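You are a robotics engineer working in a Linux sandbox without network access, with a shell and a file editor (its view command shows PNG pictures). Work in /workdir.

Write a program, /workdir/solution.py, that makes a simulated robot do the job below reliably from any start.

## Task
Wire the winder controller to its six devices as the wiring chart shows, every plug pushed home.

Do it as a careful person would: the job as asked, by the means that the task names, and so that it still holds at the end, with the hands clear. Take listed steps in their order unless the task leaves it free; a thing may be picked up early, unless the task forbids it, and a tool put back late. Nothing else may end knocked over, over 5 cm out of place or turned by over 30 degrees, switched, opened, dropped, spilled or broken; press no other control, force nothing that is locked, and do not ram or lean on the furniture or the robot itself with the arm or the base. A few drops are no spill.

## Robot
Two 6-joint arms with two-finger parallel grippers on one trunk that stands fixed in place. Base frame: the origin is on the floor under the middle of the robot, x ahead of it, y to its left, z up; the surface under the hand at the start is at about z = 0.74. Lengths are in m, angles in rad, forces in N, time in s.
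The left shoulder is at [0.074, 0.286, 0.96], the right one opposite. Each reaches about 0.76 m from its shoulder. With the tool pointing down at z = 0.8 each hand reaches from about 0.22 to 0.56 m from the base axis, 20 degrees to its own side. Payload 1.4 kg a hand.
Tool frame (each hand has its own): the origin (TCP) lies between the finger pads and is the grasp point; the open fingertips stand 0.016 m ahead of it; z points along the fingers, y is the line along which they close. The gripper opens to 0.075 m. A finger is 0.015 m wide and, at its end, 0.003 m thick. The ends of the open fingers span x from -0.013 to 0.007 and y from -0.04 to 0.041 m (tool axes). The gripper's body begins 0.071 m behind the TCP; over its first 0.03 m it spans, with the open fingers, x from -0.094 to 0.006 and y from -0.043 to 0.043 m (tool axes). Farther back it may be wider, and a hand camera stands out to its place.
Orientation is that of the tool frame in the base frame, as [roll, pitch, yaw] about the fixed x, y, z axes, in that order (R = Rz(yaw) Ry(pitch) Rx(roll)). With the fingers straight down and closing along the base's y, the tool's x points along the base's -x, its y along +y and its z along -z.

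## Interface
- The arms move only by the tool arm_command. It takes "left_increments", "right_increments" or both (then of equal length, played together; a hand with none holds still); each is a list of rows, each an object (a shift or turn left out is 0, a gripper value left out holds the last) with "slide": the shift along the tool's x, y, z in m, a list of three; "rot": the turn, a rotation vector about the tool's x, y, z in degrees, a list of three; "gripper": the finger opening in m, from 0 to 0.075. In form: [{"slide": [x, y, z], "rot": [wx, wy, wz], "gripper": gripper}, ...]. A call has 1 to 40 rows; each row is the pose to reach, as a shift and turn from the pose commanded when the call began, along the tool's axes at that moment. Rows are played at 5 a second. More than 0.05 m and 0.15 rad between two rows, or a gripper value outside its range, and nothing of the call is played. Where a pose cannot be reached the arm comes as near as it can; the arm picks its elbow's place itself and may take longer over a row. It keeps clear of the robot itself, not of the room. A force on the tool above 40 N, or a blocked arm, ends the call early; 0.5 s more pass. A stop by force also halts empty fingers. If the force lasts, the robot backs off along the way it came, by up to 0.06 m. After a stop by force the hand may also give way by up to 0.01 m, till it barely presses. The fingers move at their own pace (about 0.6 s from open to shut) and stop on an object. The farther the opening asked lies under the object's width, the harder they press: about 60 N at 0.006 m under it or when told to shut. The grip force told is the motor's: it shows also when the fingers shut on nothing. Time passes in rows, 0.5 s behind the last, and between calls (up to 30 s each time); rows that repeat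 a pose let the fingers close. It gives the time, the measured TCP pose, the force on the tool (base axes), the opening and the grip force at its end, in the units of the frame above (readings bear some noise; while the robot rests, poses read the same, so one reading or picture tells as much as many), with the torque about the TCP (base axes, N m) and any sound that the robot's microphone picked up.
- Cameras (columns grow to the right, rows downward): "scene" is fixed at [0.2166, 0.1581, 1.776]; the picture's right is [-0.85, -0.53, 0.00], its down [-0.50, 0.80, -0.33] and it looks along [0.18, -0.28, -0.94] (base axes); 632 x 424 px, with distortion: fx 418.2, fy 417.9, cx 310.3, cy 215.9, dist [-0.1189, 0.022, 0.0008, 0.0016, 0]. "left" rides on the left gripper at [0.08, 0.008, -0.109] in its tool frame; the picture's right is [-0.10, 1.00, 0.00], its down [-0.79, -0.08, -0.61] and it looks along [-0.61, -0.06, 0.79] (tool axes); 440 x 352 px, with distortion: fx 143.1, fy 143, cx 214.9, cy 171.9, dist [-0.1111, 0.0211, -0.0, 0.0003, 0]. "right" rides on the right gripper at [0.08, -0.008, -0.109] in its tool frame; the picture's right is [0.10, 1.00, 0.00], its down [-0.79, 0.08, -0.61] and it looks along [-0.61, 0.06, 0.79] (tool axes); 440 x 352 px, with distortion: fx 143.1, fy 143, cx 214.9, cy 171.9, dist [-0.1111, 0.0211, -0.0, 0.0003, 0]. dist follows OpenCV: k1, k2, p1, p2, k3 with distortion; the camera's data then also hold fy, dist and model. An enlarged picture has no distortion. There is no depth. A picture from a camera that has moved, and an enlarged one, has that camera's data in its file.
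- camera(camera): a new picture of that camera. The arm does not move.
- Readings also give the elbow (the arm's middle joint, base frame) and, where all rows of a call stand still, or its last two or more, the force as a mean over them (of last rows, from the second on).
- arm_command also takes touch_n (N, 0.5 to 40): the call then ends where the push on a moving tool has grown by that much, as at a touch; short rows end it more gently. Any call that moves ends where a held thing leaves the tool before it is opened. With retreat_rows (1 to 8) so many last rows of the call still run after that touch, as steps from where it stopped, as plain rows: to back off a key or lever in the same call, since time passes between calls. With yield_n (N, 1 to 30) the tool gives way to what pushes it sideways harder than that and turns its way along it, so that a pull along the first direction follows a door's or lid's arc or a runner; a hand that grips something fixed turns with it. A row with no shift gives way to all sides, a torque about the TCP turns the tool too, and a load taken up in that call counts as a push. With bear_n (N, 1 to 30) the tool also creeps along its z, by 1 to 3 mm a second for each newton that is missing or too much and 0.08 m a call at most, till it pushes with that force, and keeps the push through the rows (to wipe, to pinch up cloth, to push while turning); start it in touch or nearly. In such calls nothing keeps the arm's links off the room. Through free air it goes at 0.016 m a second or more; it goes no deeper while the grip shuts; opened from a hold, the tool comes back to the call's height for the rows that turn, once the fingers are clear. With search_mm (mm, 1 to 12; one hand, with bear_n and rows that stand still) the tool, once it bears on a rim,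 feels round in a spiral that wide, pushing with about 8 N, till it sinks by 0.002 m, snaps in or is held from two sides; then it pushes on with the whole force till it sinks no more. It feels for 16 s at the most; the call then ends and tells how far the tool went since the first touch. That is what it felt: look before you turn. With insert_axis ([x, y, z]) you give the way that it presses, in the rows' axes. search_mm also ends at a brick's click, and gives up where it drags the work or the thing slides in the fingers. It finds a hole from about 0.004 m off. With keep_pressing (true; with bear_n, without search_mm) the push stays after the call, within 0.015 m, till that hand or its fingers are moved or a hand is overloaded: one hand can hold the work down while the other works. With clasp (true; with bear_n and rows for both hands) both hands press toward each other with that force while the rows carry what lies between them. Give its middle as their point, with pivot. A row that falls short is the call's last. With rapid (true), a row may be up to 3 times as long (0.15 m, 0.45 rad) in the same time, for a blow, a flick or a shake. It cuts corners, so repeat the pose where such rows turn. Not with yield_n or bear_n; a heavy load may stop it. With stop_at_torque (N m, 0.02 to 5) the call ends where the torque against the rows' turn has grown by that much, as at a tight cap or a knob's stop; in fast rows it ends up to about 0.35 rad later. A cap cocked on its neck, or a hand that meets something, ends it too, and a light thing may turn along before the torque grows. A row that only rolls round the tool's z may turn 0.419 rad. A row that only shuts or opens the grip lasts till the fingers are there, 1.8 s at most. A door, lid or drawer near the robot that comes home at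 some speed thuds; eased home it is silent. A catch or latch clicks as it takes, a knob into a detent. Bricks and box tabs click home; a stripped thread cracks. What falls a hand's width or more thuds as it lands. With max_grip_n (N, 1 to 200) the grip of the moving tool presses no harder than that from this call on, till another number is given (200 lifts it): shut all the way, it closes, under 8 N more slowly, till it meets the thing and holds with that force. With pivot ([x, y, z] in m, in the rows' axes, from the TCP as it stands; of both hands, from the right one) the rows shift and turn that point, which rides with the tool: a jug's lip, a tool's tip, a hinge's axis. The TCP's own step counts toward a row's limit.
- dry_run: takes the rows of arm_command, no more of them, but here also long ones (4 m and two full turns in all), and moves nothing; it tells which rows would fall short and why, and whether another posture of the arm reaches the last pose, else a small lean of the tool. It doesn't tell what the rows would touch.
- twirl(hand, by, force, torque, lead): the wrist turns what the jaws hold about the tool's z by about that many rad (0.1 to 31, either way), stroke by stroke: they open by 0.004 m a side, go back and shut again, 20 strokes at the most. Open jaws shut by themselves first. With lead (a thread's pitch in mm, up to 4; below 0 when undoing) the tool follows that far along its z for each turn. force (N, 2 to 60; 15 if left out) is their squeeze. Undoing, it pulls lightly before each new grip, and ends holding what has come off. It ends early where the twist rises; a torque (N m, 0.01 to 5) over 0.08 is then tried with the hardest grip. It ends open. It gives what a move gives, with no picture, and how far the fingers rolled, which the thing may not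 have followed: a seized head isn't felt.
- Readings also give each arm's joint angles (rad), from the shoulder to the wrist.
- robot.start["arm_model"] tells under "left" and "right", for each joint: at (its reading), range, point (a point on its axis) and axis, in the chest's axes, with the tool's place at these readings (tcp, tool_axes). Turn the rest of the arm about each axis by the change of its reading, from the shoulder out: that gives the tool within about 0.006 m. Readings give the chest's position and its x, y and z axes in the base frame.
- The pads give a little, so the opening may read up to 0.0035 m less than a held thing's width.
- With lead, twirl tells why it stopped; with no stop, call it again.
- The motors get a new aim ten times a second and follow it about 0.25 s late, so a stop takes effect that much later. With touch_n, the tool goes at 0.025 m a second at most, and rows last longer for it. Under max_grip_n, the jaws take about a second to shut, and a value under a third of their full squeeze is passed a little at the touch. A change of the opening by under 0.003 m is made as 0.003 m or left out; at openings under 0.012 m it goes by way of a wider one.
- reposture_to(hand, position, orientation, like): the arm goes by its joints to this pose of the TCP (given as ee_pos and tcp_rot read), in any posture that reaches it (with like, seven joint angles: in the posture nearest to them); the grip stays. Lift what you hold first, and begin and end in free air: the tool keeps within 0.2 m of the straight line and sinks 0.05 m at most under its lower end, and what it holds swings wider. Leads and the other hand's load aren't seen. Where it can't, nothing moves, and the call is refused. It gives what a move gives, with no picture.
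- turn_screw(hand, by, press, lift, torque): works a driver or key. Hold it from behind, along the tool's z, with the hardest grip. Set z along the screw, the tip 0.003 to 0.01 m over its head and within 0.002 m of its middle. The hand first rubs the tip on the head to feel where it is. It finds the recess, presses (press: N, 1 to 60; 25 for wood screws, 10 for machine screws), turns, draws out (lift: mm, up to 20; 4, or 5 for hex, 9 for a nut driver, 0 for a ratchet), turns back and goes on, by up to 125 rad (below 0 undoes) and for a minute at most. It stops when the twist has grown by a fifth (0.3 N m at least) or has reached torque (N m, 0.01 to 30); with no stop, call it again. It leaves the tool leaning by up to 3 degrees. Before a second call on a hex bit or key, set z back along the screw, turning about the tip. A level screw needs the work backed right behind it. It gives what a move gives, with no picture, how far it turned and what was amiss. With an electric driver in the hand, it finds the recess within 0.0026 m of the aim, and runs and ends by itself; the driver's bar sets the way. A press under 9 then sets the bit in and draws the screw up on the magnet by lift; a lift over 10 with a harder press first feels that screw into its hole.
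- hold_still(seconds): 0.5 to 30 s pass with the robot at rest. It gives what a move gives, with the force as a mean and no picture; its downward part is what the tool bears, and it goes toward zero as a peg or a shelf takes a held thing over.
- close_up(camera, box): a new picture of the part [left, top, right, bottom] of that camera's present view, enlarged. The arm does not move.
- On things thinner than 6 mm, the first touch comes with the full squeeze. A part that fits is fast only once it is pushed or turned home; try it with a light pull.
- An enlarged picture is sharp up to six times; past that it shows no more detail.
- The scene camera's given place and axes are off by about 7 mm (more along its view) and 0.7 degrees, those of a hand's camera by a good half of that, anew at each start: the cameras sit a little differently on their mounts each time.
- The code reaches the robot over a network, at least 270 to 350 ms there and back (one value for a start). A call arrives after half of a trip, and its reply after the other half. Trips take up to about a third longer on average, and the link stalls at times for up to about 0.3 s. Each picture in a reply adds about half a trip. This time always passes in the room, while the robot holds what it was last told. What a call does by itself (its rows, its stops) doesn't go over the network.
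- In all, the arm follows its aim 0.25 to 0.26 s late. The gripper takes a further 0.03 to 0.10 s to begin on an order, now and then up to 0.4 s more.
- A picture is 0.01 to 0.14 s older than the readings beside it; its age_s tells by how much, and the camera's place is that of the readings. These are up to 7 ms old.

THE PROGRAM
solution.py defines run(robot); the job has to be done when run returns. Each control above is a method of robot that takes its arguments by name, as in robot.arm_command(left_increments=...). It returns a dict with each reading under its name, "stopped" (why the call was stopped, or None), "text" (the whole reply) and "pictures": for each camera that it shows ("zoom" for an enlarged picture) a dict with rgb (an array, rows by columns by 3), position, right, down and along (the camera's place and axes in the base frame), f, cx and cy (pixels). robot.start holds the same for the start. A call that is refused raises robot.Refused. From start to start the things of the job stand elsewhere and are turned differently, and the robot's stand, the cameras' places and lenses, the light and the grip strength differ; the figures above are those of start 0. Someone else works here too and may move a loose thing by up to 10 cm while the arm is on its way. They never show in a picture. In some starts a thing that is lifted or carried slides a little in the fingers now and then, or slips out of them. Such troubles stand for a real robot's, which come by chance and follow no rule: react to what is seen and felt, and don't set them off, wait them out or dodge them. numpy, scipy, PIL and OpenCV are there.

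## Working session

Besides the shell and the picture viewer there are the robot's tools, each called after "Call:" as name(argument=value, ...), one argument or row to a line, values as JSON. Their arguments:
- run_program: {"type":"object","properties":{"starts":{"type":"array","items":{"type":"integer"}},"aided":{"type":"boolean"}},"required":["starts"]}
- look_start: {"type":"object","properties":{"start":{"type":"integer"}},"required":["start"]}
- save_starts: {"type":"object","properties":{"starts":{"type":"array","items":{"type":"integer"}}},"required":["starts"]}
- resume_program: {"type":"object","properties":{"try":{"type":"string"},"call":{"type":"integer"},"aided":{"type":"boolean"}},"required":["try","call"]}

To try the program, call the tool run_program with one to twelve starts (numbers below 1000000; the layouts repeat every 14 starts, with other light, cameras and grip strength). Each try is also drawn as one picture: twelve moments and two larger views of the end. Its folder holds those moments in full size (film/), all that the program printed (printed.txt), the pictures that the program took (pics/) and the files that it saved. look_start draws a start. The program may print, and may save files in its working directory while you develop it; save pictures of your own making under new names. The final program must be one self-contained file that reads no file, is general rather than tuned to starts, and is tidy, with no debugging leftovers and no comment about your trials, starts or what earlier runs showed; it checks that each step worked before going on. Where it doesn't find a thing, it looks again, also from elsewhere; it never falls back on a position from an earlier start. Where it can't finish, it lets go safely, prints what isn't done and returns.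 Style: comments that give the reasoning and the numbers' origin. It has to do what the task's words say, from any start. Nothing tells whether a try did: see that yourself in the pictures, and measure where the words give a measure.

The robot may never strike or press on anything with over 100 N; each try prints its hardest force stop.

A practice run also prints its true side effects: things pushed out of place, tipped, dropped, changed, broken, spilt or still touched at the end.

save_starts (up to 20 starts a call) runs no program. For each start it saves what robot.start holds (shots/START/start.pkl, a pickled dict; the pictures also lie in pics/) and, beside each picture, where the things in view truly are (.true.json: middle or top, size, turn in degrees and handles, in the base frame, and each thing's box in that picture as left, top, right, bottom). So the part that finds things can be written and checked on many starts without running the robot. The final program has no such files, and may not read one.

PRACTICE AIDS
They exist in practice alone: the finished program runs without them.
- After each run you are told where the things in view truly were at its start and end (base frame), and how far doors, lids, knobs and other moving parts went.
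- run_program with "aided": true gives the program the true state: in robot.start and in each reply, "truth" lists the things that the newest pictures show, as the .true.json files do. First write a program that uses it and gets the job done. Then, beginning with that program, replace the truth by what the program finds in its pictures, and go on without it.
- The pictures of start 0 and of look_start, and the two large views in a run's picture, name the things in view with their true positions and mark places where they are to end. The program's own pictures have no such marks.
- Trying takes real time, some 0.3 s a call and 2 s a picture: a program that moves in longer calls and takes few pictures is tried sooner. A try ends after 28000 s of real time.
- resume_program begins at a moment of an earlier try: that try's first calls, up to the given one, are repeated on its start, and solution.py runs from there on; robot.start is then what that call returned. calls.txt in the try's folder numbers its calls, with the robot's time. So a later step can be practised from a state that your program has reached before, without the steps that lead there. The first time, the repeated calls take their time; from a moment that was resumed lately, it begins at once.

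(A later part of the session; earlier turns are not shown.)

```bash
cd /workdir && cat src/90_run.py
```

```text
# ---- The job -------------------------------------------------------------------------------
MOST_STEPS = 60                                    # twelve plugs and four looks at them make 16, if all goes well
MOST_STALLS = 4


class Job(Planner):
    def tether(self, colour):
        """For a begun lead its seat, and how far from there its loose plug can get."""
        return next(((place, LEAD_SPAN - 0.005) for place in self.seats(colour)), None)

    def take(self, arm, colour, hold, grasp, at_plug=True):
        self.misses.append(hold @ grasp.take)      # till the fingers are known to hold it
        held = (self.take_plug if at_plug else self.take_cord)(arm, colour, hold, grasp)
        self.misses.pop()
        return held

    def relay(self, step):
        held = self.take(step.arm, step.colour, step.hold, step.grasp, step.at_plug)
        self.lying[step.colour] = []
        if step.length:
            end = shifted(step.end @ step.grasp.hold, HOVER)
            self.lay(step.arm, step.colour, step.length, carry(step.landing, DRAG * AHEAD), end, held)
            self.let_go(step.arm, UP)
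        else:
            self.put_down(step.arm, held, step.landing, self.tether(step.colour))

    def connect(self, step):
        arm, colour, home = step.arm, step.colour, seat(self.socket(step.name))
        if step.source:
            self.pushes[arm.side, step.source] += [1 + (grasp.tilt == step.grasp.tilt) for grasp in GRASPS]
        self.caught -= set(self.wiring[colour])
        held = self.unplug(arm, step.source, step.grasp) if step.source else self.take(arm, colour, step.hold, step.grasp)
        tether = self.tether(colour)
        roll = rolled(push_cost(arm, self.socket(step.name), inverse(held), self.fixed())[1])
        try:
            if tether:
                # A long straight run leaves the cord behind its plug, and not across the next sockets.
                for distance in (0.16, 0.12, 0.08):
                    tool = shifted(home @ back_by(distance) @ roll @ inverse(held), 0.035 * UP)
                    if arm.room(tool) > 0.1 and self.fixed().clearance(tool, hand_points(arm, arm.width)) > 0.02:
                        self.travel(arm, tool, held=held, tether=tether)
                        break
            else:
                self.lying[colour] = []
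                self.tried_ends.append(dragged(home, step.spot))
                self.lay(arm, colour, LEAD_SPAN, step.spot, shifted(home @ back_by(LEAD_IN) @ roll @ inverse(held), 0.03 * UP), held)
            self.insert(arm, colour, step.name, held, tether)
        except Trouble:
            # Next time another tilt of the hand, or the other arm, gets its chance.
            self.pushes[arm.side, step.name] += [2 + 2 * (grasp.tilt == step.grasp.tilt) for grasp in GRASPS]
            arm.play()
            if PLUG_WIDTH[0] < arm.width < 0.02:
                self.set_aside(arm, colour, step.name, held, tether)
            raise

    def set_aside(self, arm, colour, name, held, tether):
        """Lays a plug that did not go home on a free spot nearby, to be taken anew."""
        here, spots = arm.end @ held, self.spots()[::2]
        ways = level(heading_of(here[:3, 0]) + np.radians([0, 45, -45]))
        plugs = frame(np.repeat(spots, len(ways), 0), np.tile(ways, (len(spots), 1)))
        tools = plugs @ inverse(held)
        costs = (self.landing_costs(colour, plugs, name) + norm(plugs[:, :3, 3] - here[:3, 3]) / 0.04
                 + reach_cost(arm, tools, shifted(tools, HOVER))
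                 + shortfall(self.fixed().clearance(tools, hand_points(arm, 0.028)), 0.005, 0.02))
        if tether:
            costs += 100 * (norm(tools[:, :3, 3] - tether[0]) > tether[1] - 0.02)
        self.put_down(arm, held, plugs[costs.argmin()], tether)

    def step(self):
        """Looks at the bench, and plugs one plug in or lays one lead anew."""
        self.look_round()
        step = self.next_step()
        if step is None:
            self.stalls += 1
            raise Trouble("no lead can be taken as it lies")
        print("   seen", {c: [(np.round(p[:3, 3], 3).tolist(), round(math.degrees(heading_of(p[:3, 0])))) for p in self.lying[c]] for c in COLOURS if len(self.seats(c)) == 1})  # dbg
        print(type(step).__name__, step.colour, step.arm.side, f"cost {step.cost:.1f}", np.round(np.degrees([step.grasp.tilt, step.grasp.roll, step.grasp.swing])), step.grasp.flipped, *((step.name, np.round(step.hold[:2, 3], 3), round(math.degrees(heading_of(step.hold[:3, 0]))), "spot", step.spot, step.source) if isinstance(step, Connection) else (step.hold[:2, 3], step.at_plug, round(step.length, 3), "landing", step.landing[:2, 3], step.landing[:2, 0])), "t", max(arm.reply["time"] for arm in self.arms))  # dbg
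        self.setbacks[step.colour] += 1
        try:
            (self.connect if isinstance(step, Connection) else self.relay)(step)
        except Caught:                             # pulled from its other end, the lead may come free
            self.misses.append(step.hold @ step.grasp.take)
            self.caught |= set(self.wiring[step.colour]) & set(self.seated)
            raise
        if isinstance(step, Connection) and not step.source:
            self.setbacks[step.colour] = 0
            if not self.empty(step.colour):
                self.tried_ends = []
            if not any(map(self.empty, COLOURS)):  # any plug may have been tugged at since it went in
                self.unsure = dict.fromkeys(self.seated, MOST_OUT) | self.unsure

    def inspect(self):
        """Looks at three sockets side by side: a plug that is missing is struck off, one that stands out is pushed again."""
        hand = min(self.arms, key=lambda arm: arm.parked).end[:3, 3]
        row, k = min(self.unsure, key=lambda name: norm(self.socket(name)[:3, 3] - hand))
        outs = {name: [] for name in self.unsure if name[0] == row and name[1] // 3 == k // 3}
        middle, views = self.socket((row, k // 3 * 3 + 1)), 0
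        arm = min(self.arms, key=lambda arm: norm(arm.chain.point[0] - middle[:3, 3]))
        for swing in (0, 25, -25):                 # a doubt is settled from both sides
            view = self.view_of(arm, carry(middle, -0.01 * AHEAD), heading_of(middle[:3, 0]) + rad(swing), rad(35), 0.27, 2.6)
            views += view is not None
            DEBUG(view, "inspect") if view else None  # dbg
            for name in outs if view else []:
                if (out := standing_out(view, row, self.socket(name), self.seated[name])) is not None:
                    outs[name].append(out)
            if all(seen and np.median(seen) < self.unsure[name] - 0.0005 for name, seen in outs.items()):
                break
        print("inspect", {name: np.round(np.array(seen) * 1000, 1).tolist() for name, seen in outs.items()})  # dbg
        if not views:
            raise Trouble(f"the {row} sockets cannot be looked at")
        for name, seen in outs.items():
            if not seen:
                del self.seated[name]
            elif np.median(seen) > self.unsure[name]:
                self.unsure[name] = MOST_OUT
                arm = min(self.arms, key=lambda arm: self.push_costs(arm, name).min())
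                grasp = GRASPS[(self.push_costs(arm, name) + [grasp.cost for grasp in GRASPS]).argmin()]
                self.pushes[arm.side, name] += [1 + 2 * (other.tilt == grasp.tilt) for other in GRASPS]
                self.push_again(arm, name, grasp, float(np.median(seen)))
                continue
            del self.unsure[name]

    def prepare(self):
        self.survey()
        self.wiring = self.read_chart()

    def attempt(self, action):
        """After trouble the move that was begun is finished, and what a hand still holds is let go of."""
        try:
            action()
        except (Trouble, self.robot.Refused, ValueError, cv2.error) as trouble:
            print("Trouble:", trouble)
            traceback.print_exc(file=sys.stdout) if not isinstance(trouble, Trouble) else None  # dbg
            for arm in self.arms:
                arm.play()
                if arm.width < 0.02:
                    self.let_go(arm, UP)
                    arm.play()

    def not_done(self):
        return [f"the {colour} plug is not known to be home in {row} socket {k + 1}" for colour in self.wiring
                for row, k in self.wiring[colour] if (row, k) not in self.seated or (row, k) in self.unsure]

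    def work(self):
        for _ in range(3):
            if not self.wiring:
                self.attempt(self.prepare)
        for _ in range(MOST_STEPS):
            CHECKPOINT(self)  # dbg
            if self.not_done() and self.stalls < MOST_STALLS:
                self.attempt(self.inspect if self.unsure else self.step)
        for arm in 2 * self.arms:                  # a hand that is stopped on its way gets a second chance
            self.attempt(lambda: self.park(arm))
        print("; ".join(self.not_done()) or ("All twelve plugs are home." if self.wiring else "Nothing is wired."))


def run(robot):
    Job(robot).work()
```

```bash
cd /workdir && cat src/60_bench.py
```

```text
# ---- Looking round and getting about -------------------------------------------------------
# The controller stands ahead of the robot and the devices to both sides: the inward heading of each row.
ROW_HEADING = {"controller": 0.0, "left": rad(90), "right": rad(-90)}
BENCH_MIDDLE = np.array([0.39, -0.08, SOCKET_Z])   # the middle of the hands' reach, as the survey's first aim


class Bench:
    """What is known of the bench, and the moves that keep clear of it."""

    def __init__(self, robot):
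        self.robot = robot
        self.left, self.right = self.arms = [Arm(robot, side) for side in ("left", "right")]
        self.cell = Cell(self.arms)
        self.lying = {colour: [] for colour in COLOURS}    # frames of the loose plugs that have been seen
        self.cords = {}                                    # colour -> points along that lead
        self.crossings = np.zeros((0, 3))                  # where a cord runs over a loose plug
        self.top_views = []                                # since anything was last moved, each with its hidden pixels
        self.seated = {}                                   # a socket's name (row, place in the row) -> colour
        self.unsure = {}                                   # of those, the ones to be looked at -> how far out is too far

    def socket(self, name):
        return self.cell.sockets(name[0])[name[1]]

    def seats(self, colour):
        return [seat(self.socket(name))[:3, 3] for name in self.seated if self.seated[name] == colour]

    def fixed(self, berth=True):
        plugs = [(seat(self.socket(name)), *PLUG_BOX) for name in self.seated]
        return Boxes([*[BERTH] * berth, *furniture(self.cell), *plugs])

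    def before_controller(self, back, side):
        """Places on the bench, by their distance from the controller's face and to the left of its middle."""
        return carry(self.cell.row_frame("controller"), np.stack(np.broadcast_arrays(-back, side, LYING_Z - SOCKET_Z), -1))

    def travel(self, arm, goal, opening=None, held=None, tether=None, step=0.045):
        """Sends the hand to a pose by the shortest of some ways that keeps clear.

        held: a plug's frame in the tool's; tether: a point, and how far from it the hand may get.
        """
        if goal is not arm.rest:
            self.park(self.arms[arm is self.left])
        points = hand_points(arm, max(arm.width, opening or 0))
        if held is not None:
            points = np.concatenate([points, carry(held, PLUG_POINTS)])
        # Loose plugs and the cords' arches count as a layer over the bench.
        obstacles = Boxes([*self.fixed().boxes, (np.eye(4), (-1, -2, 0), (2, 2, BENCH_Z + 0.03))])
        start = arm.end
        ends = obstacles.clearance(np.array([start, goal]), points)
        best = math.inf, None
        for rise, by_joints, detour in itertools.product((0, 0.03, 0.07, 0.12, 0.2), (False, True), (0, 0.05, 0.12)):
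            height = min(start[2, 3], goal[2, 3]) + rise
            first, last = (shifted(end, UP * max(0.0, height - end[2, 3])) for end in (start, goal))
            middle = between(first, last, 0.5)
            middle = shifted(middle, detour * unit(flat(BENCH_MIDDLE - 0.05 * AHEAD - middle[:3, 3])))
            vias = [via for via in (first, *([middle] if detour else []), last)
                    if min(sum(gap(via, end)) for end in (start, goal)) > 0.001] + [goal]
            length = sum(gap(a, b)[0] for a, b in zip([start, *vias], vias)) + 0.02 * by_joints
            if length < best[0]:
                path = arm.path(vias, step, by_joints)
                cost = length + self.way_cost(arm, path, obstacles, points, ends, tether)
                best = min(best, (cost, path), key=lambda item: item[0])
        if best[0] > 50:
            raise Trouble(f"no clear way for the {arm.side} hand")
        arm.add(best[1], opening)

    @staticmethod
    def way_cost(arm, path, obstacles, points, ends, tether):
        """In m of detour. Near its ends a way need have no more room than they have."""
        start = arm.end
        path = np.concatenate([[arm.solve(start)], path])
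        steps = np.abs(np.diff(path, axis=0)).max()
        tools = arm.reached(np.linspace(path[:-1], path[1:], 3)[1:].swapaxes(0, 1).reshape(-1, 6))
        if steps > 0.5 or arm.room(tools).min() < min(0.01, arm.room(start) - 0.01):
            return 100.0
        if tether:
            drawn = norm(tools[:, :3, 3] - tether[0])
            if drawn.max() > max(tether[1], drawn[0] + 0.003, drawn[-1] + 0.003):
                return 100.0
        away = norm(tools[:, None, :3, 3] - [start[:3, 3], tools[-1, :3, 3]])
        wanted = np.minimum(0.03, (ends + 0.3 * away).min(1) - 0.002)
        lack = np.maximum(wanted - obstacles.clearance(tools, points), 0).max()
        return 100.0 if lack > 0.018 else 20 * lack + max(0.0, steps - 0.2)

    def park(self, arm):
        if not arm.parked:
            self.travel(arm, arm.rest)
            arm.arrive()
            arm.parked = True

    def view_of(self, arm, point, heading, slant, distance, zoom):
        """A picture of a point from a slant, with the fingers open; None where the arm cannot get there."""
        tool = arm.viewpoint(point, heading, slant, distance)
        if tool is None:
            return None
        self.travel(arm, tool, FULL_OPEN)
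        return arm.look(point, zoom)

    def find_row(self, arm, row, slant, distance, zoom):
        """Looks till a picture shows the row whole: again at the rings it saw, else along the bench for some."""
        heading = ROW_HEADING[row]
        inward, along = level(heading), level(heading + rad(90))
        first = (self.cell.row_frame(row)[:3, 3] if row in self.cell.rows
                 else BENCH_MIDDLE + inward * (0.14 if row == "controller" else 0.34))
        aims = [first + a * inward + b * along for a, b in ((0, 0), (0, 0.1), (0, -0.1), (0.1, 0), (-0.1, 0))]
        for attempt in range(8):
            aim = aims.pop(0) if aims else first
            view = self.view_of(arm, aim, heading + rad(12 * (attempt // 2 % 3) * (-1) ** attempt),
                                rad(slant), distance, zoom * 0.95 ** attempt)
            if view is not None:
                if row in self.cell.add(view):
                    return view
                rings = [carry(view.camera, ring[1]) for ring in view.rings if ring[0] == row]
                if rings:                          # their middle lies toward the missing ones, as seen from the aim
                    aims.insert(0, np.r_[(1.5 * np.mean(rings, 0) - 0.5 * aim)[:2], SOCKET_Z])
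        raise Trouble(f"the {row} sockets were not found")

    def survey(self):
        """Each hand looks at all three rows; the sockets and both arms' errors are fitted to what they saw."""
        # Row, swing off its heading and slant (degrees), distance, zoom. A swung look need not show the row whole.
        looks = {self.right: [("controller", 0, 62, 0.36, 1.9), ("controller", 20, 52, 0.3, 2), ("right", 0, 52, 0.3, 2),
                              ("right", 30, 48, 0.28, 2), ("left", 0, 60, 0.4, 2.4)],
                 self.left: [("right", 0, 62, 0.45, 3), ("controller", -20, 62, 0.34, 1.9), ("left", 0, 46, 0.3, 2),
                             ("left", -35, 50, 0.3, 2)]}
        for arm in looks:
            tips = []
            for row, swing, slant, distance, zoom in looks[arm]:
                if swing == 0:
                    self.find_row(arm, row, slant, distance, zoom)
                elif view := self.view_of(arm, self.cell.row_frame(row)[:3, 3], ROW_HEADING[row] + rad(swing),
                                          rad(slant), distance, zoom):
                    self.cell.add(view)
                if len(tips) < 3:
                    tips.append(arm.look(carry(arm.tool, finger_apexes(0).mean(0)), 4))
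            rays = find_apexes(tips)
            if rays is not None:
                self.cell.apexes[arm] = finger_apexes(tips[0].width), rays
        misfit = self.cell.fit()
        for view in self.cell.views:
            self.note_plugs(view)
        print(f"survey: misfit {misfit:.2f}", {row: np.round(numbers, 3).tolist() for row, numbers in self.cell.rows.items()})  # dbg

    def chart_views(self):
        """Pictures of the chart, and a place near it: first the scene camera's, then the hands'.
        Each camera looks wide at first, and then at where the bars were seen."""
        place = carry(self.cell.row_frame("controller"), CHART_MIDDLE)
        for arm in self.arms:
            self.park(arm)
        scene = View(self.robot.start["pictures"]["scene"])
        for extent in (CHART_RANGE, CHART_EXTENT):
            outline = scene.project(place + extent)
            box = np.clip([outline.min(0), outline.max(0)], 0, scene.rgb.shape[1::-1]).ravel().tolist()
            view = View(self.robot.close_up(camera="scene", box=box)["pictures"]["zoom"])
            place = chart_middle(view, place)
        yield view, place
        for arm, (slant, zoom) in itertools.product(self.arms, ((55, 1.7), (45, 2.1), (60, 2.1))):
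            if view := self.view_of(arm, place, 0.0, rad(slant), 0.38, zoom):
                place = chart_middle(view, place)
                yield view, place

    def read_chart(self):
        """The wiring that the chart shows: colour -> the names of its two sockets."""
        devices = [(row, k) for row in ("left", "right") for k in range(ROW_COUNT[row])]
        labels, readings = {name: [] for name in devices}, []

        def note_labels(views):
            for view, name in itertools.product(filter(None, views), devices):
                if norm(view.eye - self.socket(name)[:3, 3]) < 0.4 and (text := device_label(view, self.socket(name))):
                    labels[name].append(text)

        note_labels(self.cell.views)
        for count, (view, place) in enumerate(self.chart_views()):
            DEBUG(view, "chart")  # dbg
            readings += chart_readings(view, place)
            if count == 1:                         # the labels may be to blame, so they get a closer look too
                note_labels([self.view_of(arm, carry(self.cell.row_frame(arm.side), LABEL_MIDDLE), 0.0, rad(20), 0.28, 2.5)
                             for arm in self.arms])
            if match := match_chart(readings, labels):
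                wiring, self.cell.chart = match
                print("chart at", np.round(carry(inverse(self.cell.row_frame("controller")), self.cell.chart[:3, 3]), 3), round(math.degrees(heading_of(self.cell.chart[:3, 0]))))  # dbg
                return wiring
        raise Trouble("the wiring chart could not be read")

    def hidden(self, view):
        """The pixels of the controller, chart and devices, and of the fingers."""
        return hull_mask(view, Boxes(furniture(self.cell)).solids(), 2) | masks_of(view)["fingers"]

    def note_plugs(self, view):
        """Brings the list of loose plugs up to date with what a view shows."""
        hidden = hull_mask(view, self.fixed(berth=False).solids(), 1)

        def in_sight(plug):
            pixels = view.project(carry(plug, [[TAIL, 0, 0], [0, 0, 0], [NUT_FRONT, 0, 0]]))
            covered = pick_pixels(view, hidden | masks_of(view)["fingers"], pixels, outside=True)
            return not covered.any() and norm(plug[:3, 3] - view.eye) < 0.45

        view.plugs = {}
        for colour in COLOURS:
            count, known = 2 - len(self.seats(colour)), self.lying[colour]
            # A plug that is partly hidden by a cord is believed only where one was seen before.
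            found = [fit_lying(view, plug)[0] for score, plug in (find_plugs(view, colour, hidden) if count else [])
                     if score > (0.4 if any(alike(plug, old) for old in known) else 0.7)]
            unseen = [old for old in known if not in_sight(old) and all(gap(old, plug)[0] > 0.03 for plug in found)]
            view.plugs[colour], self.lying[colour] = found, (found + unseen)[:count]

    def look_down(self, aim, heading=0.0, slant=rad(12)):
        """Notes the plugs round a place on the bench, with the hand that is out if that can get near enough."""
        for arm, nearer in itertools.product(sorted(self.arms, key=lambda arm: arm.parked), (0.0, 0.07, 0.14)):
            tool = arm.viewpoint(aim + nearer * unit(flat(arm.chain.point[0] - aim)), heading, slant, 0.36, 30)
            if tool is not None:
                self.travel(arm, tool, FULL_OPEN)
                # The picture's far part is the wider, so it is centred beyond the aim.
                view = arm.look(aim + 0.02 * level(heading), 2.1 + 3 * nearer)
                self.note_plugs(view)
                self.top_views.append((view, self.hidden(view)))
                return

    def note_cords(self):
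        plugs = [*itertools.chain(*self.lying.values()), *(seat(self.socket(name)) for name in self.seated)]
        for colour in COLOURS:
            points, eyes = [np.zeros((0, 3))], [np.zeros((0, 3))]
            for view, hidden in self.top_views:
                # Nuts and pins glint as white as the white cord.
                metal = colour == "white" and hull_mask(view, [part for plug in plugs for part in plug_solids(plug, 0.002)[:2]])
                seen = cord_points(view, colour, hidden | metal)
                back, side, _ = carry(inverse(self.cell.row_frame("controller")), seen).T
                points.append(seen[(-0.32 < back) & (back < 0.07) & (np.abs(side) < 0.42)])
                eyes.append(0 * points[-1] + view.eye)
            self.cords[colour] = raise_arches(np.concatenate(points), np.concatenate(eyes), self.seats(colour))
        # A cord that runs over a plug is as much in the way as an arch.
        self.crossings = np.reshape([plug[:3, 3] + 0.012 * UP for view, hidden in self.top_views for colour in COLOURS
                                     for plug in view.plugs[colour] if crossed(view, colour, plug, hidden)], (-1, 3))

    def look_round(self):
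        """Two views from above bring the loose plugs and all cords up to date."""
        hand, self.top_views = min(self.arms, key=lambda arm: arm.parked).end[:3, 3], []
        for aim in sorted(self.before_controller(0.17, np.array([0.17, -0.17])), key=lambda aim: norm(aim - hand)):
            self.look_down(aim)
        self.note_cords()
        [DEBUG(view, "top", lying=self.lying, cords=self.cords, crossings=self.crossings) for view, hidden in self.top_views]  # dbg

    def search(self, colour):
        """Looks along the near edge, farther out and from aside, till a lead's loose plugs and most of its cord are seen."""
        for back, side, heading, slant in ((0.24, 0.15, 90, 20), (0.24, -0.15, -90, 20), (0.0, 0.3, 0, 22), (0.0, -0.3, 0, 22),
                                           (0.25, 0.0, 0, 5), (0.1, 0.0, 40, 30), (0.1, 0.0, -40, 30)):
            seen = len(np.unique(np.round(flat(self.cords[colour]) / 0.02), axis=0)) * 0.02
            if len(self.lying[colour]) + len(self.seats(colour)) < 2 or seen < 0.7 * LEAD_SPAN:
                self.look_down(self.before_controller(back, side), rad(heading), rad(slant))
                self.note_cords()
                DEBUG(self.top_views[-1][0], "top", lying=self.lying, cords=self.cords, crossings=self.crossings)  # dbg
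```

```bash
cd /workdir && cat src/10_base.py src/20_arm.py
```

```text
import functools
import itertools
import sys, traceback  # dbg
import math
from collections import Counter, namedtuple

import cv2
import numpy as np
from scipy.ndimage import map_coordinates
from scipy.optimize import linear_sum_assignment
from scipy.sparse.csgraph import dijkstra, minimum_spanning_tree
from scipy.spatial.distance import cdist
from scipy.spatial.transform import Rotation

rad = math.radians
AHEAD, ACROSS, UP = np.eye(3)

# ---- Sizes of the parts (m), measured in enlarged pictures -------------------------------
BENCH_Z = 0.74
SOCKET_Z = 0.782                                   # all sockets are level, 42 mm over the bench
# The three rows of sockets: how many, how far apart, and the radius of the ring printed round each.
ROW_COUNT = {"controller": 6, "left": 3, "right": 3}
ROW_PITCH = {"controller": 0.06, "left": 0.09, "right": 0.09}
RING_RADIUS = {"controller": 0.0132, "left": 0.0177, "right": 0.0177}
# A plug along its axis, from its middle: cone, coloured barrel, nut, pin.
TAIL, BARREL_REAR, BARREL_FRONT, NUT_FRONT, PIN_TIP = -0.028, -0.018, 0.008, 0.016, 0.028
CORD_RADIUS, CONE_RADII, BARREL_RADIUS, NUT_RADIUS, PIN_RADIUS = 0.0022, (0.0035, 0.006), 0.008, 0.0087, 0.0049
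LEAD_SPAN = 0.466                                  # between the middles of a taut lead's plugs
LYING_Z = BENCH_Z + 0.0083                         # axis of a plug that lies on its nut's flat
# Sections of a finger in the tool frame: z, front x, rear x, thickness.
FINGER = np.array([[16, -6, 4, 3], [4, -15, 6, 5], [-10, -28, 7, 9], [-35, -51, 7, 25], [-50, -80, 7, 33],
                   [-62, -94, 7, 38]]) / 1000
APEX_SPREAD = 0.0034                               # the fingers' apexes are this much farther apart than the opening
FULL_OPEN = 0.075


class Trouble(Exception):
    """A step did not work; the message says which."""


class Caught(Trouble):
    """A lead holds the hand back."""


# ---- Geometry: these work on single vectors and 4 x 4 poses, and on arrays of them -----------
def norm(v):
    return np.linalg.norm(v, axis=-1)


def unit(v):
    return v / norm(v)[..., None]


def dot(a, b):
    return (a * b).sum(-1)


def apply(rotation, v):
    return (rotation @ np.asarray(v)[..., None])[..., 0]


def turn(axis, angle=1.0):
    """Rotation matrix for a turn about the axis by its length times the angle."""
    vector = np.asarray(angle, float)[..., None] * axis
    return Rotation.from_rotvec(vector.reshape(-1, 3)).as_matrix().reshape(*vector.shape, 3)


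def turn_vector(matrix):
    return Rotation.from_matrix(matrix).as_rotvec()


def wrap(angle):
    return (angle + math.pi) % (2 * math.pi) - math.pi


def level(heading):
    return np.stack([np.cos(heading), np.sin(heading), np.zeros_like(heading)], -1)


def flat(v):
    return v * [1, 1, 0]


def heading_of(v):
    return np.arctan2(v[..., 1], v[..., 0])


def angle_about(axis, a, b):
    """The turn about the axis that brings a in line with b."""
    return np.arctan2(dot(axis, np.cross(a, b)), dot(a, b) - dot(a, axis) * dot(b, axis))


def pose(rotation, position):
    t = np.zeros(np.broadcast_shapes(np.shape(rotation)[:-2], np.shape(position)[:-1]) + (4, 4))
    t[..., :3, :3], t[..., :3, 3], t[..., 3, 3] = rotation, position, 1
    return t


def inverse(t):
    back = np.swapaxes(t[..., :3, :3], -1, -2)
    return pose(back, -apply(back, t[..., :3, 3]))


def carry(t, points):
    return apply(t[..., :3, :3], points) + t[..., :3, 3]


def shifted(t, shift):
    return pose(t[..., :3, :3], t[..., :3, 3] + shift)


def between(a, b, share):
    rotation = turn(turn_vector(b[:3, :3] @ a[:3, :3].T), share) @ a[:3, :3]
    return pose(rotation, a[:3, 3] + np.multiply.outer(share, b[:3, 3] - a[:3, 3]))


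def gap(a, b):
    """Distance and angle between two poses."""
    return norm(a[:3, 3] - b[:3, 3]), norm(turn_vector(a[:3, :3] @ b[:3, :3].T))


def frame(middle, axis):
    """The frame of a plug or socket: x along its axis, y level."""
    across = unit(np.cross(UP, axis))
    return pose(np.stack([axis, across, np.cross(axis, across)], -1), middle)


def corners(low, high):
    return np.array(list(itertools.product(*zip(low, high))), float)


def tool_axes(heading, tilt):
    """Fingers down and tilted forward along the heading, the camera behind them."""
    return turn(UP, heading) @ turn(ACROSS, math.pi - np.asarray(tilt))


def fit_numbers(misfits, numbers, rounds=8):
    """Gauss-Newton on misfits that are 1 at their usual size; those beyond 2 count less and less."""
    for k in range(rounds):
        now = misfits(numbers)
        slopes = np.column_stack([misfits(numbers + 1e-6 * change) - now for change in np.eye(len(numbers))]) / 1e-6
        weight = (1 + (now / 2) ** 2) ** (-0.5 if k else 0.0)
        numbers = numbers - np.linalg.solve((slopes.T * weight) @ slopes + np.eye(len(numbers)), (slopes.T * weight) @ now)
    return numbers


class Chain:
    """An arm's kinematics: a base turn, three parallel pitch joints and two wrist joints that cross."""
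    JOINTS = [0, 1, 3, 4, 5, 6]                    # the third of the seven readings is a dummy

    def __init__(self, start, side):
        model = start["arm_model"][side]
        chest = pose(np.array(start["chest axes"]).T, start["chest position"])
        self.zero, self.limits, point, axis = (np.array(model[key])[self.JOINTS]
                                               for key in ("at", "range", "point", "axis"))
        self.point, self.axis = carry(chest, point), unit(apply(chest[:3, :3], axis))
        self.tool = chest @ pose(Rotation.from_matrix(np.array(model["tool_axes"]).T).as_matrix(), model["tcp"])
        self.wrist = self.point[4] + self.axis[4] * dot(self.point[5] - self.point[4], self.axis[4])
        self.wrist_in_tool = carry(inverse(self.tool), self.wrist)

    def forward(self, joints):
        rotations = turn(self.axis, joints - self.zero)
        links = pose(rotations, self.point - apply(rotations, self.point))
        tool = self.tool
        for k in range(5, -1, -1):
            tool = links[..., k, :, :] @ tool
        return tool

    def levers(self, joints):
        """How far (m) the hand's weight, 0.1 m up the gripper, hangs out from each joint's axis."""
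        heights = carry(self.forward(joints[..., None, :] + 1e-4 * np.eye(7, 6)), [-0.04, 0.0, -0.1])[..., 2]
        return (heights[..., :6] - heights[..., 6:]) / 1e-4

    def solve(self, tool):
        """Joint angles for a tool pose, and the elbow's bend (below 0: out of reach)."""
        axis, point, pitch = self.axis, self.point, self.axis[1]
        wrist = carry(tool, self.wrist_in_tool)
        base = angle_about(axis[0], self.wrist - point[0], wrist - point[0])
        undo = turn(axis[0], -base)
        rest = undo @ tool[..., :3, :3] @ self.tool[:3, :3].T
        # The wrist's swing alone takes the last axis out of the arm's plane.
        swing = np.arcsin(np.clip(dot(pitch, rest @ axis[5]), -1, 1)) - math.asin(pitch @ axis[5])
        swing = swing * np.sign(np.linalg.det([pitch, axis[4], axis[5]]))
        swung = turn(axis[4], swing)
        total = angle_about(pitch, swung @ axis[5], rest @ axis[5])
        pitched = turn(pitch, total)
        spin = angle_about(axis[5], axis[4], np.swapaxes(pitched @ swung, -1, -2) @ rest @ axis[4])
        # Upper arm and forearm make a triangle with the line from the shoulder to the fourth joint.
        line = apply(undo, wrist - point[0]) + point[0] - pitched @ (self.wrist - point[3]) - point[1]
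        upper, fore = point[2] - point[1], point[3] - point[2]
        cosine = (dot(line, line) - upper @ upper - fore @ fore) / (2 * norm(upper) * norm(fore))
        bend = np.arccos(np.clip(cosine, -1, 1))
        elbow = bend - angle_about(pitch, upper, fore)
        shoulder = angle_about(pitch, upper + turn(pitch, elbow) @ fore, line)
        joints = self.zero + np.stack([base, shoulder, elbow, wrap(total - shoulder - elbow), swing, spin], -1)
        joints[..., 5] = wrap(joints[..., 5])
        return joints, np.where(cosine < 1, bend, 1 - cosine)


class View:
    """A picture, with the camera's pose (axes: right, down, along) in the base frame."""

    def __init__(self, picture):
        self.rgb = picture["rgb"].astype(np.float32)
        self.f = picture["f"]
        self.centre = np.array([picture["cx"], picture["cy"]])
        self.dist = np.array(picture.get("dist", np.zeros(5)), float)
        axes = np.column_stack([picture[key] for key in ("right", "down", "along")])
        self.camera = pose(Rotation.from_matrix(axes).as_matrix(), picture["position"])

    @property
    def eye(self):
        return self.camera[:3, 3]

    def project(self, points):
        local = (np.asarray(points) - self.eye) @ self.camera[:3, :3]
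        slope = local[..., :2] / np.maximum(local[..., 2:], 1e-3)
        square = (slope ** 2).sum(-1, keepdims=True)
        return self.centre + self.f * slope * (1 + self.dist[0] * square + self.dist[1] * square ** 2)

    def rays(self, pixels):
        """Lines of sight in the camera's own axes (for enlarged pictures, which have no distortion)."""
        slope = (np.asarray(pixels, float) - self.centre) / self.f
        return unit(np.concatenate([slope, np.ones_like(slope[..., :1])], -1))

    def on_level(self, pixels, height):
        rays = self.rays(pixels) @ self.camera[:3, :3].T
        return self.eye + rays * (height - self.eye[2]) / np.minimum(rays[..., 2:], -1e-3)

    def inside(self, pixels, margin=0):
        size = np.array(self.rgb.shape[1::-1])
        return ((pixels >= margin) & (pixels <= size - 1 - margin)).all(-1)

    def pixel_size(self, point):
        """Off the camera's axis things are drawn larger, by the cosine one way and by its square the other."""
        sight = point - self.eye
        return norm(sight) * np.abs(unit(sight) @ self.camera[:3, 2]) ** 1.5 / self.f


def sample(image, pixels):
    """Bilinear values of a grey or colour image."""
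    where = [pixels[..., 1], pixels[..., 0]]
    if image.ndim == 2:
        return map_coordinates(image, where, order=1, mode="nearest")
    return np.stack([sample(image[..., k], pixels) for k in range(image.shape[2])], -1)


# ---- The arms ----------------------------------------------------------------------------
# How far (rad) friction lets each motor trail its command, from slow strokes to and fro.
JOINT_LAG = np.array([0.004, 0.013, 0.010, 0.008, 0.008, 0.008])
# The joints' stiffness (N m a rad): the torque told in a push, over how far each then trails its command.
STIFFNESS = np.array([80, 80, 80, 15, 10, 10])
# How far a joint trails its motor, from pictures of the same pose; gravity takes up the play of the others.
GEAR_PLAY = np.array([0.0025, 0.0005, 0.0, 0.0, 0.0015, 0.001])
# What the readings miss, with its usual size and spread: each joint's offset (rad) and sag (rad per m of lever),
# then the turn (rad) and shift (m) of the shoulder's seat, and of the camera's.
USUAL_ERROR = np.r_[np.zeros(6), 0, 0.028, 0.025, 0.08, 0.08, 0, 0, -0.02, 0, np.zeros(9)]
ERROR_SPREAD = np.r_[0.01, 0.012, 0.02, 0.04, 0.04, 0.06, 1e-3, 0.015, 0.03, 0.035, 0.08, 1e-3,
                     0.007, 0.007, 1e-3, 0.01, 0.01, 0.006, [0.005] * 3, [0.004] * 3]


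def finger_sections(opening):
    """Corners of the fingers' sections in the tool frame: finger, section, corner, xyz."""
    return np.array([[[[x, side * (opening / 2 + y), z] for x in (front, rear) for y in (0, thick)]
                      for z, front, rear, thick in FINGER] for side in (1, -1)])


def finger_apexes(opening):
    """The corners of the two fingertips that the hand camera sees."""
    return np.array([[FINGER[0, 2], side * (opening + APEX_SPREAD) / 2, FINGER[0, 0]] for side in (1, -1)])


class Arm:
    """One arm. Poses given to it and by it are true ones: the readings with the calibration applied."""

    def __init__(self, robot, side):
        self.robot, self.side = robot, side
        self.sign = 1 if side == "left" else -1
        self.chain = Chain(robot.start, side)
        self.note(robot.start)
        self.take_error(USUAL_ERROR)
        self.lens = View(robot.start["pictures"][side])
        self.mount = inverse(self.reading) @ self.lens.camera
        self.command = self.reading.copy()         # rows count from the commanded pose, so it is tracked
        self.going = np.zeros(6)                   # which way each joint moved last, -1 to 1
        # Raised beside the trunk, the hand is out of the other's way.
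        self.rest = pose(tool_axes(self.sign * rad(30), 0.0), [0.25, self.sign * 0.46, 1.0])
        # Each call costs nearly a second, so rows (command, opening) wait till a reading or a picture is needed.
        self.waiting, self.aim = [], None
        self.parked, self.heard, self.hitch = False, "", None

    def take_error(self, error):
        self.error, self.offsets, self.sag = error, error[:6], error[6:12]
        shoulder = self.chain.point[0]
        self.base_error = pose(turn(error[12:15]), shoulder - turn(error[12:15]) @ shoulder + error[15:18])
        self.mount_error = pose(turn(error[18:21]), error[21:])

    def note(self, reply):
        side = self.side
        self.reply = reply
        self.reading = pose(Rotation.from_euler("xyz", reply[side + "_tcp_rot"]).as_matrix(), reply[side + "_ee_pos"])
        self.joints = np.array(reply[side + "_joint angles"])[Chain.JOINTS]
        self.force = np.array(reply[side + "_wrist_force"])
        self.width = reply[side + "_gripper_width"]

    def nudge(self, joints, change):
        """What a small change of the joint angles does to a pose in the base frame."""
        return self.chain.forward(joints + change) @ inverse(self.chain.forward(joints))

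    def corrected(self, stated, joints, going, levers):
        return self.base_error @ self.nudge(joints, self.offsets - GEAR_PLAY * going - self.sag * levers) @ stated

    @property
    def tool(self):
        return self.corrected(self.reading, self.joints, self.going, self.chain.levers(self.joints))

    @property
    def camera_in_tool(self):
        return self.mount @ self.mount_error

    def solve(self, tool):
        """The motors' angles for a true pose."""
        joints = self.chain.solve(inverse(self.base_error) @ tool)[0] - self.offsets
        return joints + self.sag * self.chain.levers(joints + self.sag * self.chain.levers(joints))

    def reached(self, joints):
        """The true pose for the motors' angles."""
        return self.base_error @ self.chain.forward(joints + self.offsets - self.sag * self.chain.levers(joints))

    def room(self, tool):
        """How far (rad) the tightest joint is from its limit at a true pose; below 0: no reach."""
        joints, bend = self.chain.solve(inverse(self.base_error) @ tool)
        low, high = self.chain.limits.T + self.offsets
        # An elbow that is nearly straight cannot push along the arm, so it counts as a limit too.
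        return np.minimum(np.minimum(joints - low, high - joints).min(-1), bend - 0.25)

    def winding(self, joints, point, force):
        """How far the motors must aim past these angles for a point of the tool to push with a force.

        A command that merely lies beyond the touch would tip the soft wrist by half a degree a newton.
        """
        places = carry(self.chain.forward(joints[..., None, :] + 1e-5 * np.eye(7, 6)), point)
        return dot(places[..., :6, :] - places[..., 6:, :], force[..., None, :]) / 1e-5 / STIFFNESS

    @property
    def end(self):
        """Where the hand will be once the waiting rows are played."""
        return self.reached(self.aim) if self.waiting else self.tool

    @property
    def last_command(self):
        return self.waiting[-1][0] if self.waiting else self.command

    def path(self, tools, step, by_joints=False):
        """The motors' angles, a row each, through true poses on straight lines or by the joints."""
        rows = []
        for start, goal in zip([self.end, *tools], tools):
            distance, angle = gap(start, goal)
            count = max(1, math.ceil(max(distance / step, angle / 0.125)))
            rows.append(np.linspace(self.solve(start), self.solve(goal), count + 1)[1:] if by_joints
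                        else self.solve(between(start, goal, np.arange(1, count + 1) / count)))
        return np.concatenate(rows)

    def add(self, path, opening=None, winding=0.0):
        """Adds a path to the waiting rows, leading each joint by its friction's lag and its play."""
        self.parked, self.aim = False, self.solve(self.end)
        for aim, more in zip(path, np.broadcast_to(winding, path.shape)):
            change, self.aim = aim - self.aim, aim
            # A joint that is to move by 3 mrad or more must be led by the whole lag.
            self.going = np.clip(self.going + change / 0.0015, -1, 1)
            command = self.chain.forward(np.clip(aim + self.going * (JOINT_LAG + GEAR_PLAY) + more, *self.chain.limits.T))
            distance, angle = gap(self.last_command, command)
            # A row may be 0.05 m and 0.15 rad. Big joints that go faster than that set the arm swinging.
            count = max(1, math.ceil(max(distance / 0.049, angle / 0.147, np.abs(change[:3]).max() / 0.15)))
            self.waiting += [(row, opening) for row in between(self.last_command, command, np.arange(1, count + 1) / count)]

    def follow(self, tools, opening=None, step=0.03):
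        self.add(self.path(tools, step), opening)

    def grip(self, opening):
        """A row that only works the fingers lasts till they are there."""
        self.aim = self.solve(self.end)
        self.waiting.append((self.last_command, opening))

    def play(self):
        """Plays the waiting rows, 40 to a call; tells whether all of them were played."""
        waiting, self.waiting, self.heard = self.waiting, [], ""
        for first in range(0, len(waiting), 40):
            rows = []
            for command, opening in waiting[first:first + 40]:
                step = inverse(self.command) @ command
                rows.append({"slide": step[:3, 3].tolist(), "rot": np.degrees(turn_vector(step[:3, :3])).tolist(),
                             **({} if opening is None else {"gripper": opening})})
            self.note(self.robot.arm_command(**{self.side + "_increments": rows}))
            self.command = command
            self.heard += str(self.reply.get("heard", ""))
            self.hitch = self.reply["stopped"] or next((self.reply[key] for key in self.reply if "out of reach" in key), None)
            if self.hitch:                         # the robot's command is then where the hand has got to
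                self.going, self.command = np.zeros(6), self.reading.copy()
                return False
        return True

    def arrive(self):
        """Plays rows that are to end in free air."""
        if self.waiting and not self.play():
            raise Trouble(f"the {self.side} hand was stopped on its way: {self.hitch}")

    def take_bearings(self, share=1.0):
        """In free air the command is the reading plus the lag. Taking it so makes up for what the motors sag."""
        self.command = self.nudge(self.joints, share * self.going * JOINT_LAG) @ self.reading

    def look(self, point, zoom):
        """An enlarged picture round a point given in the base frame."""
        self.arrive()
        self.lens.camera = self.tool @ self.camera_in_tool
        size = np.array(self.lens.rgb.shape[1::-1], float)
        half = size / zoom / 2
        middle = np.clip(self.lens.project(point), half, size - half)
        for _ in range(5):
            reply = self.robot.close_up(camera=self.side, box=[float(v) for v in (*(middle - half), *(middle + half))])
            view, before = View(reply["pictures"]["zoom"]), self.reading
            self.reading = view.camera @ inverse(self.mount)
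            # An arm at rest creeps by 2 mm at the most. One that still swings is some degrees off its readings.
            if gap(before, self.reading)[0] < 0.0025:
                break
        view.arm, view.width = self, self.width
        view.state = view.camera, self.joints, self.going, self.chain.levers(self.joints)
        self.place(view)
        self.take_bearings(0.75)                   # by now the joints have crept up by a quarter of their lag
        return view

    def place(self, view):
        """Gives a view of this arm the camera's and the tool's true poses, by the present calibration."""
        view.camera = self.corrected(*view.state) @ self.mount_error
        view.tool = view.camera @ inverse(self.camera_in_tool)

    def viewpoint(self, point, heading, slant, distance, most=60):
        """A tool pose that has the point in the part of the picture that the fingers leave free.

        The camera looks at it along the heading, slanted from the vertical. The free part reaches from
        19 degrees behind the fingers' direction to 33 ahead of it. Other headings and slants are tried in turn.
        """
        options = [(abs(swing) + abs(more) + abs(ahead - 12) / 2, swing, more, ahead)
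                   for swing in range(-60, 61, 15) for more in (-10, 0, 10, 20) for ahead in (2, 12, 20) if abs(swing) <= most]
        for _, swing, more, ahead in sorted(options):
            way, angle = heading + rad(swing), slant + rad(more)
            eye = point + distance * (math.cos(angle) * UP - math.sin(angle) * level(way))
            axes = tool_axes(way, angle - rad(ahead))
            tool = pose(axes, eye - axes @ self.mount[:3, 3])
            if self.room(tool) > 0.1 and tool[2, 3] > BENCH_Z + 0.125:
                return tool
        return None
```

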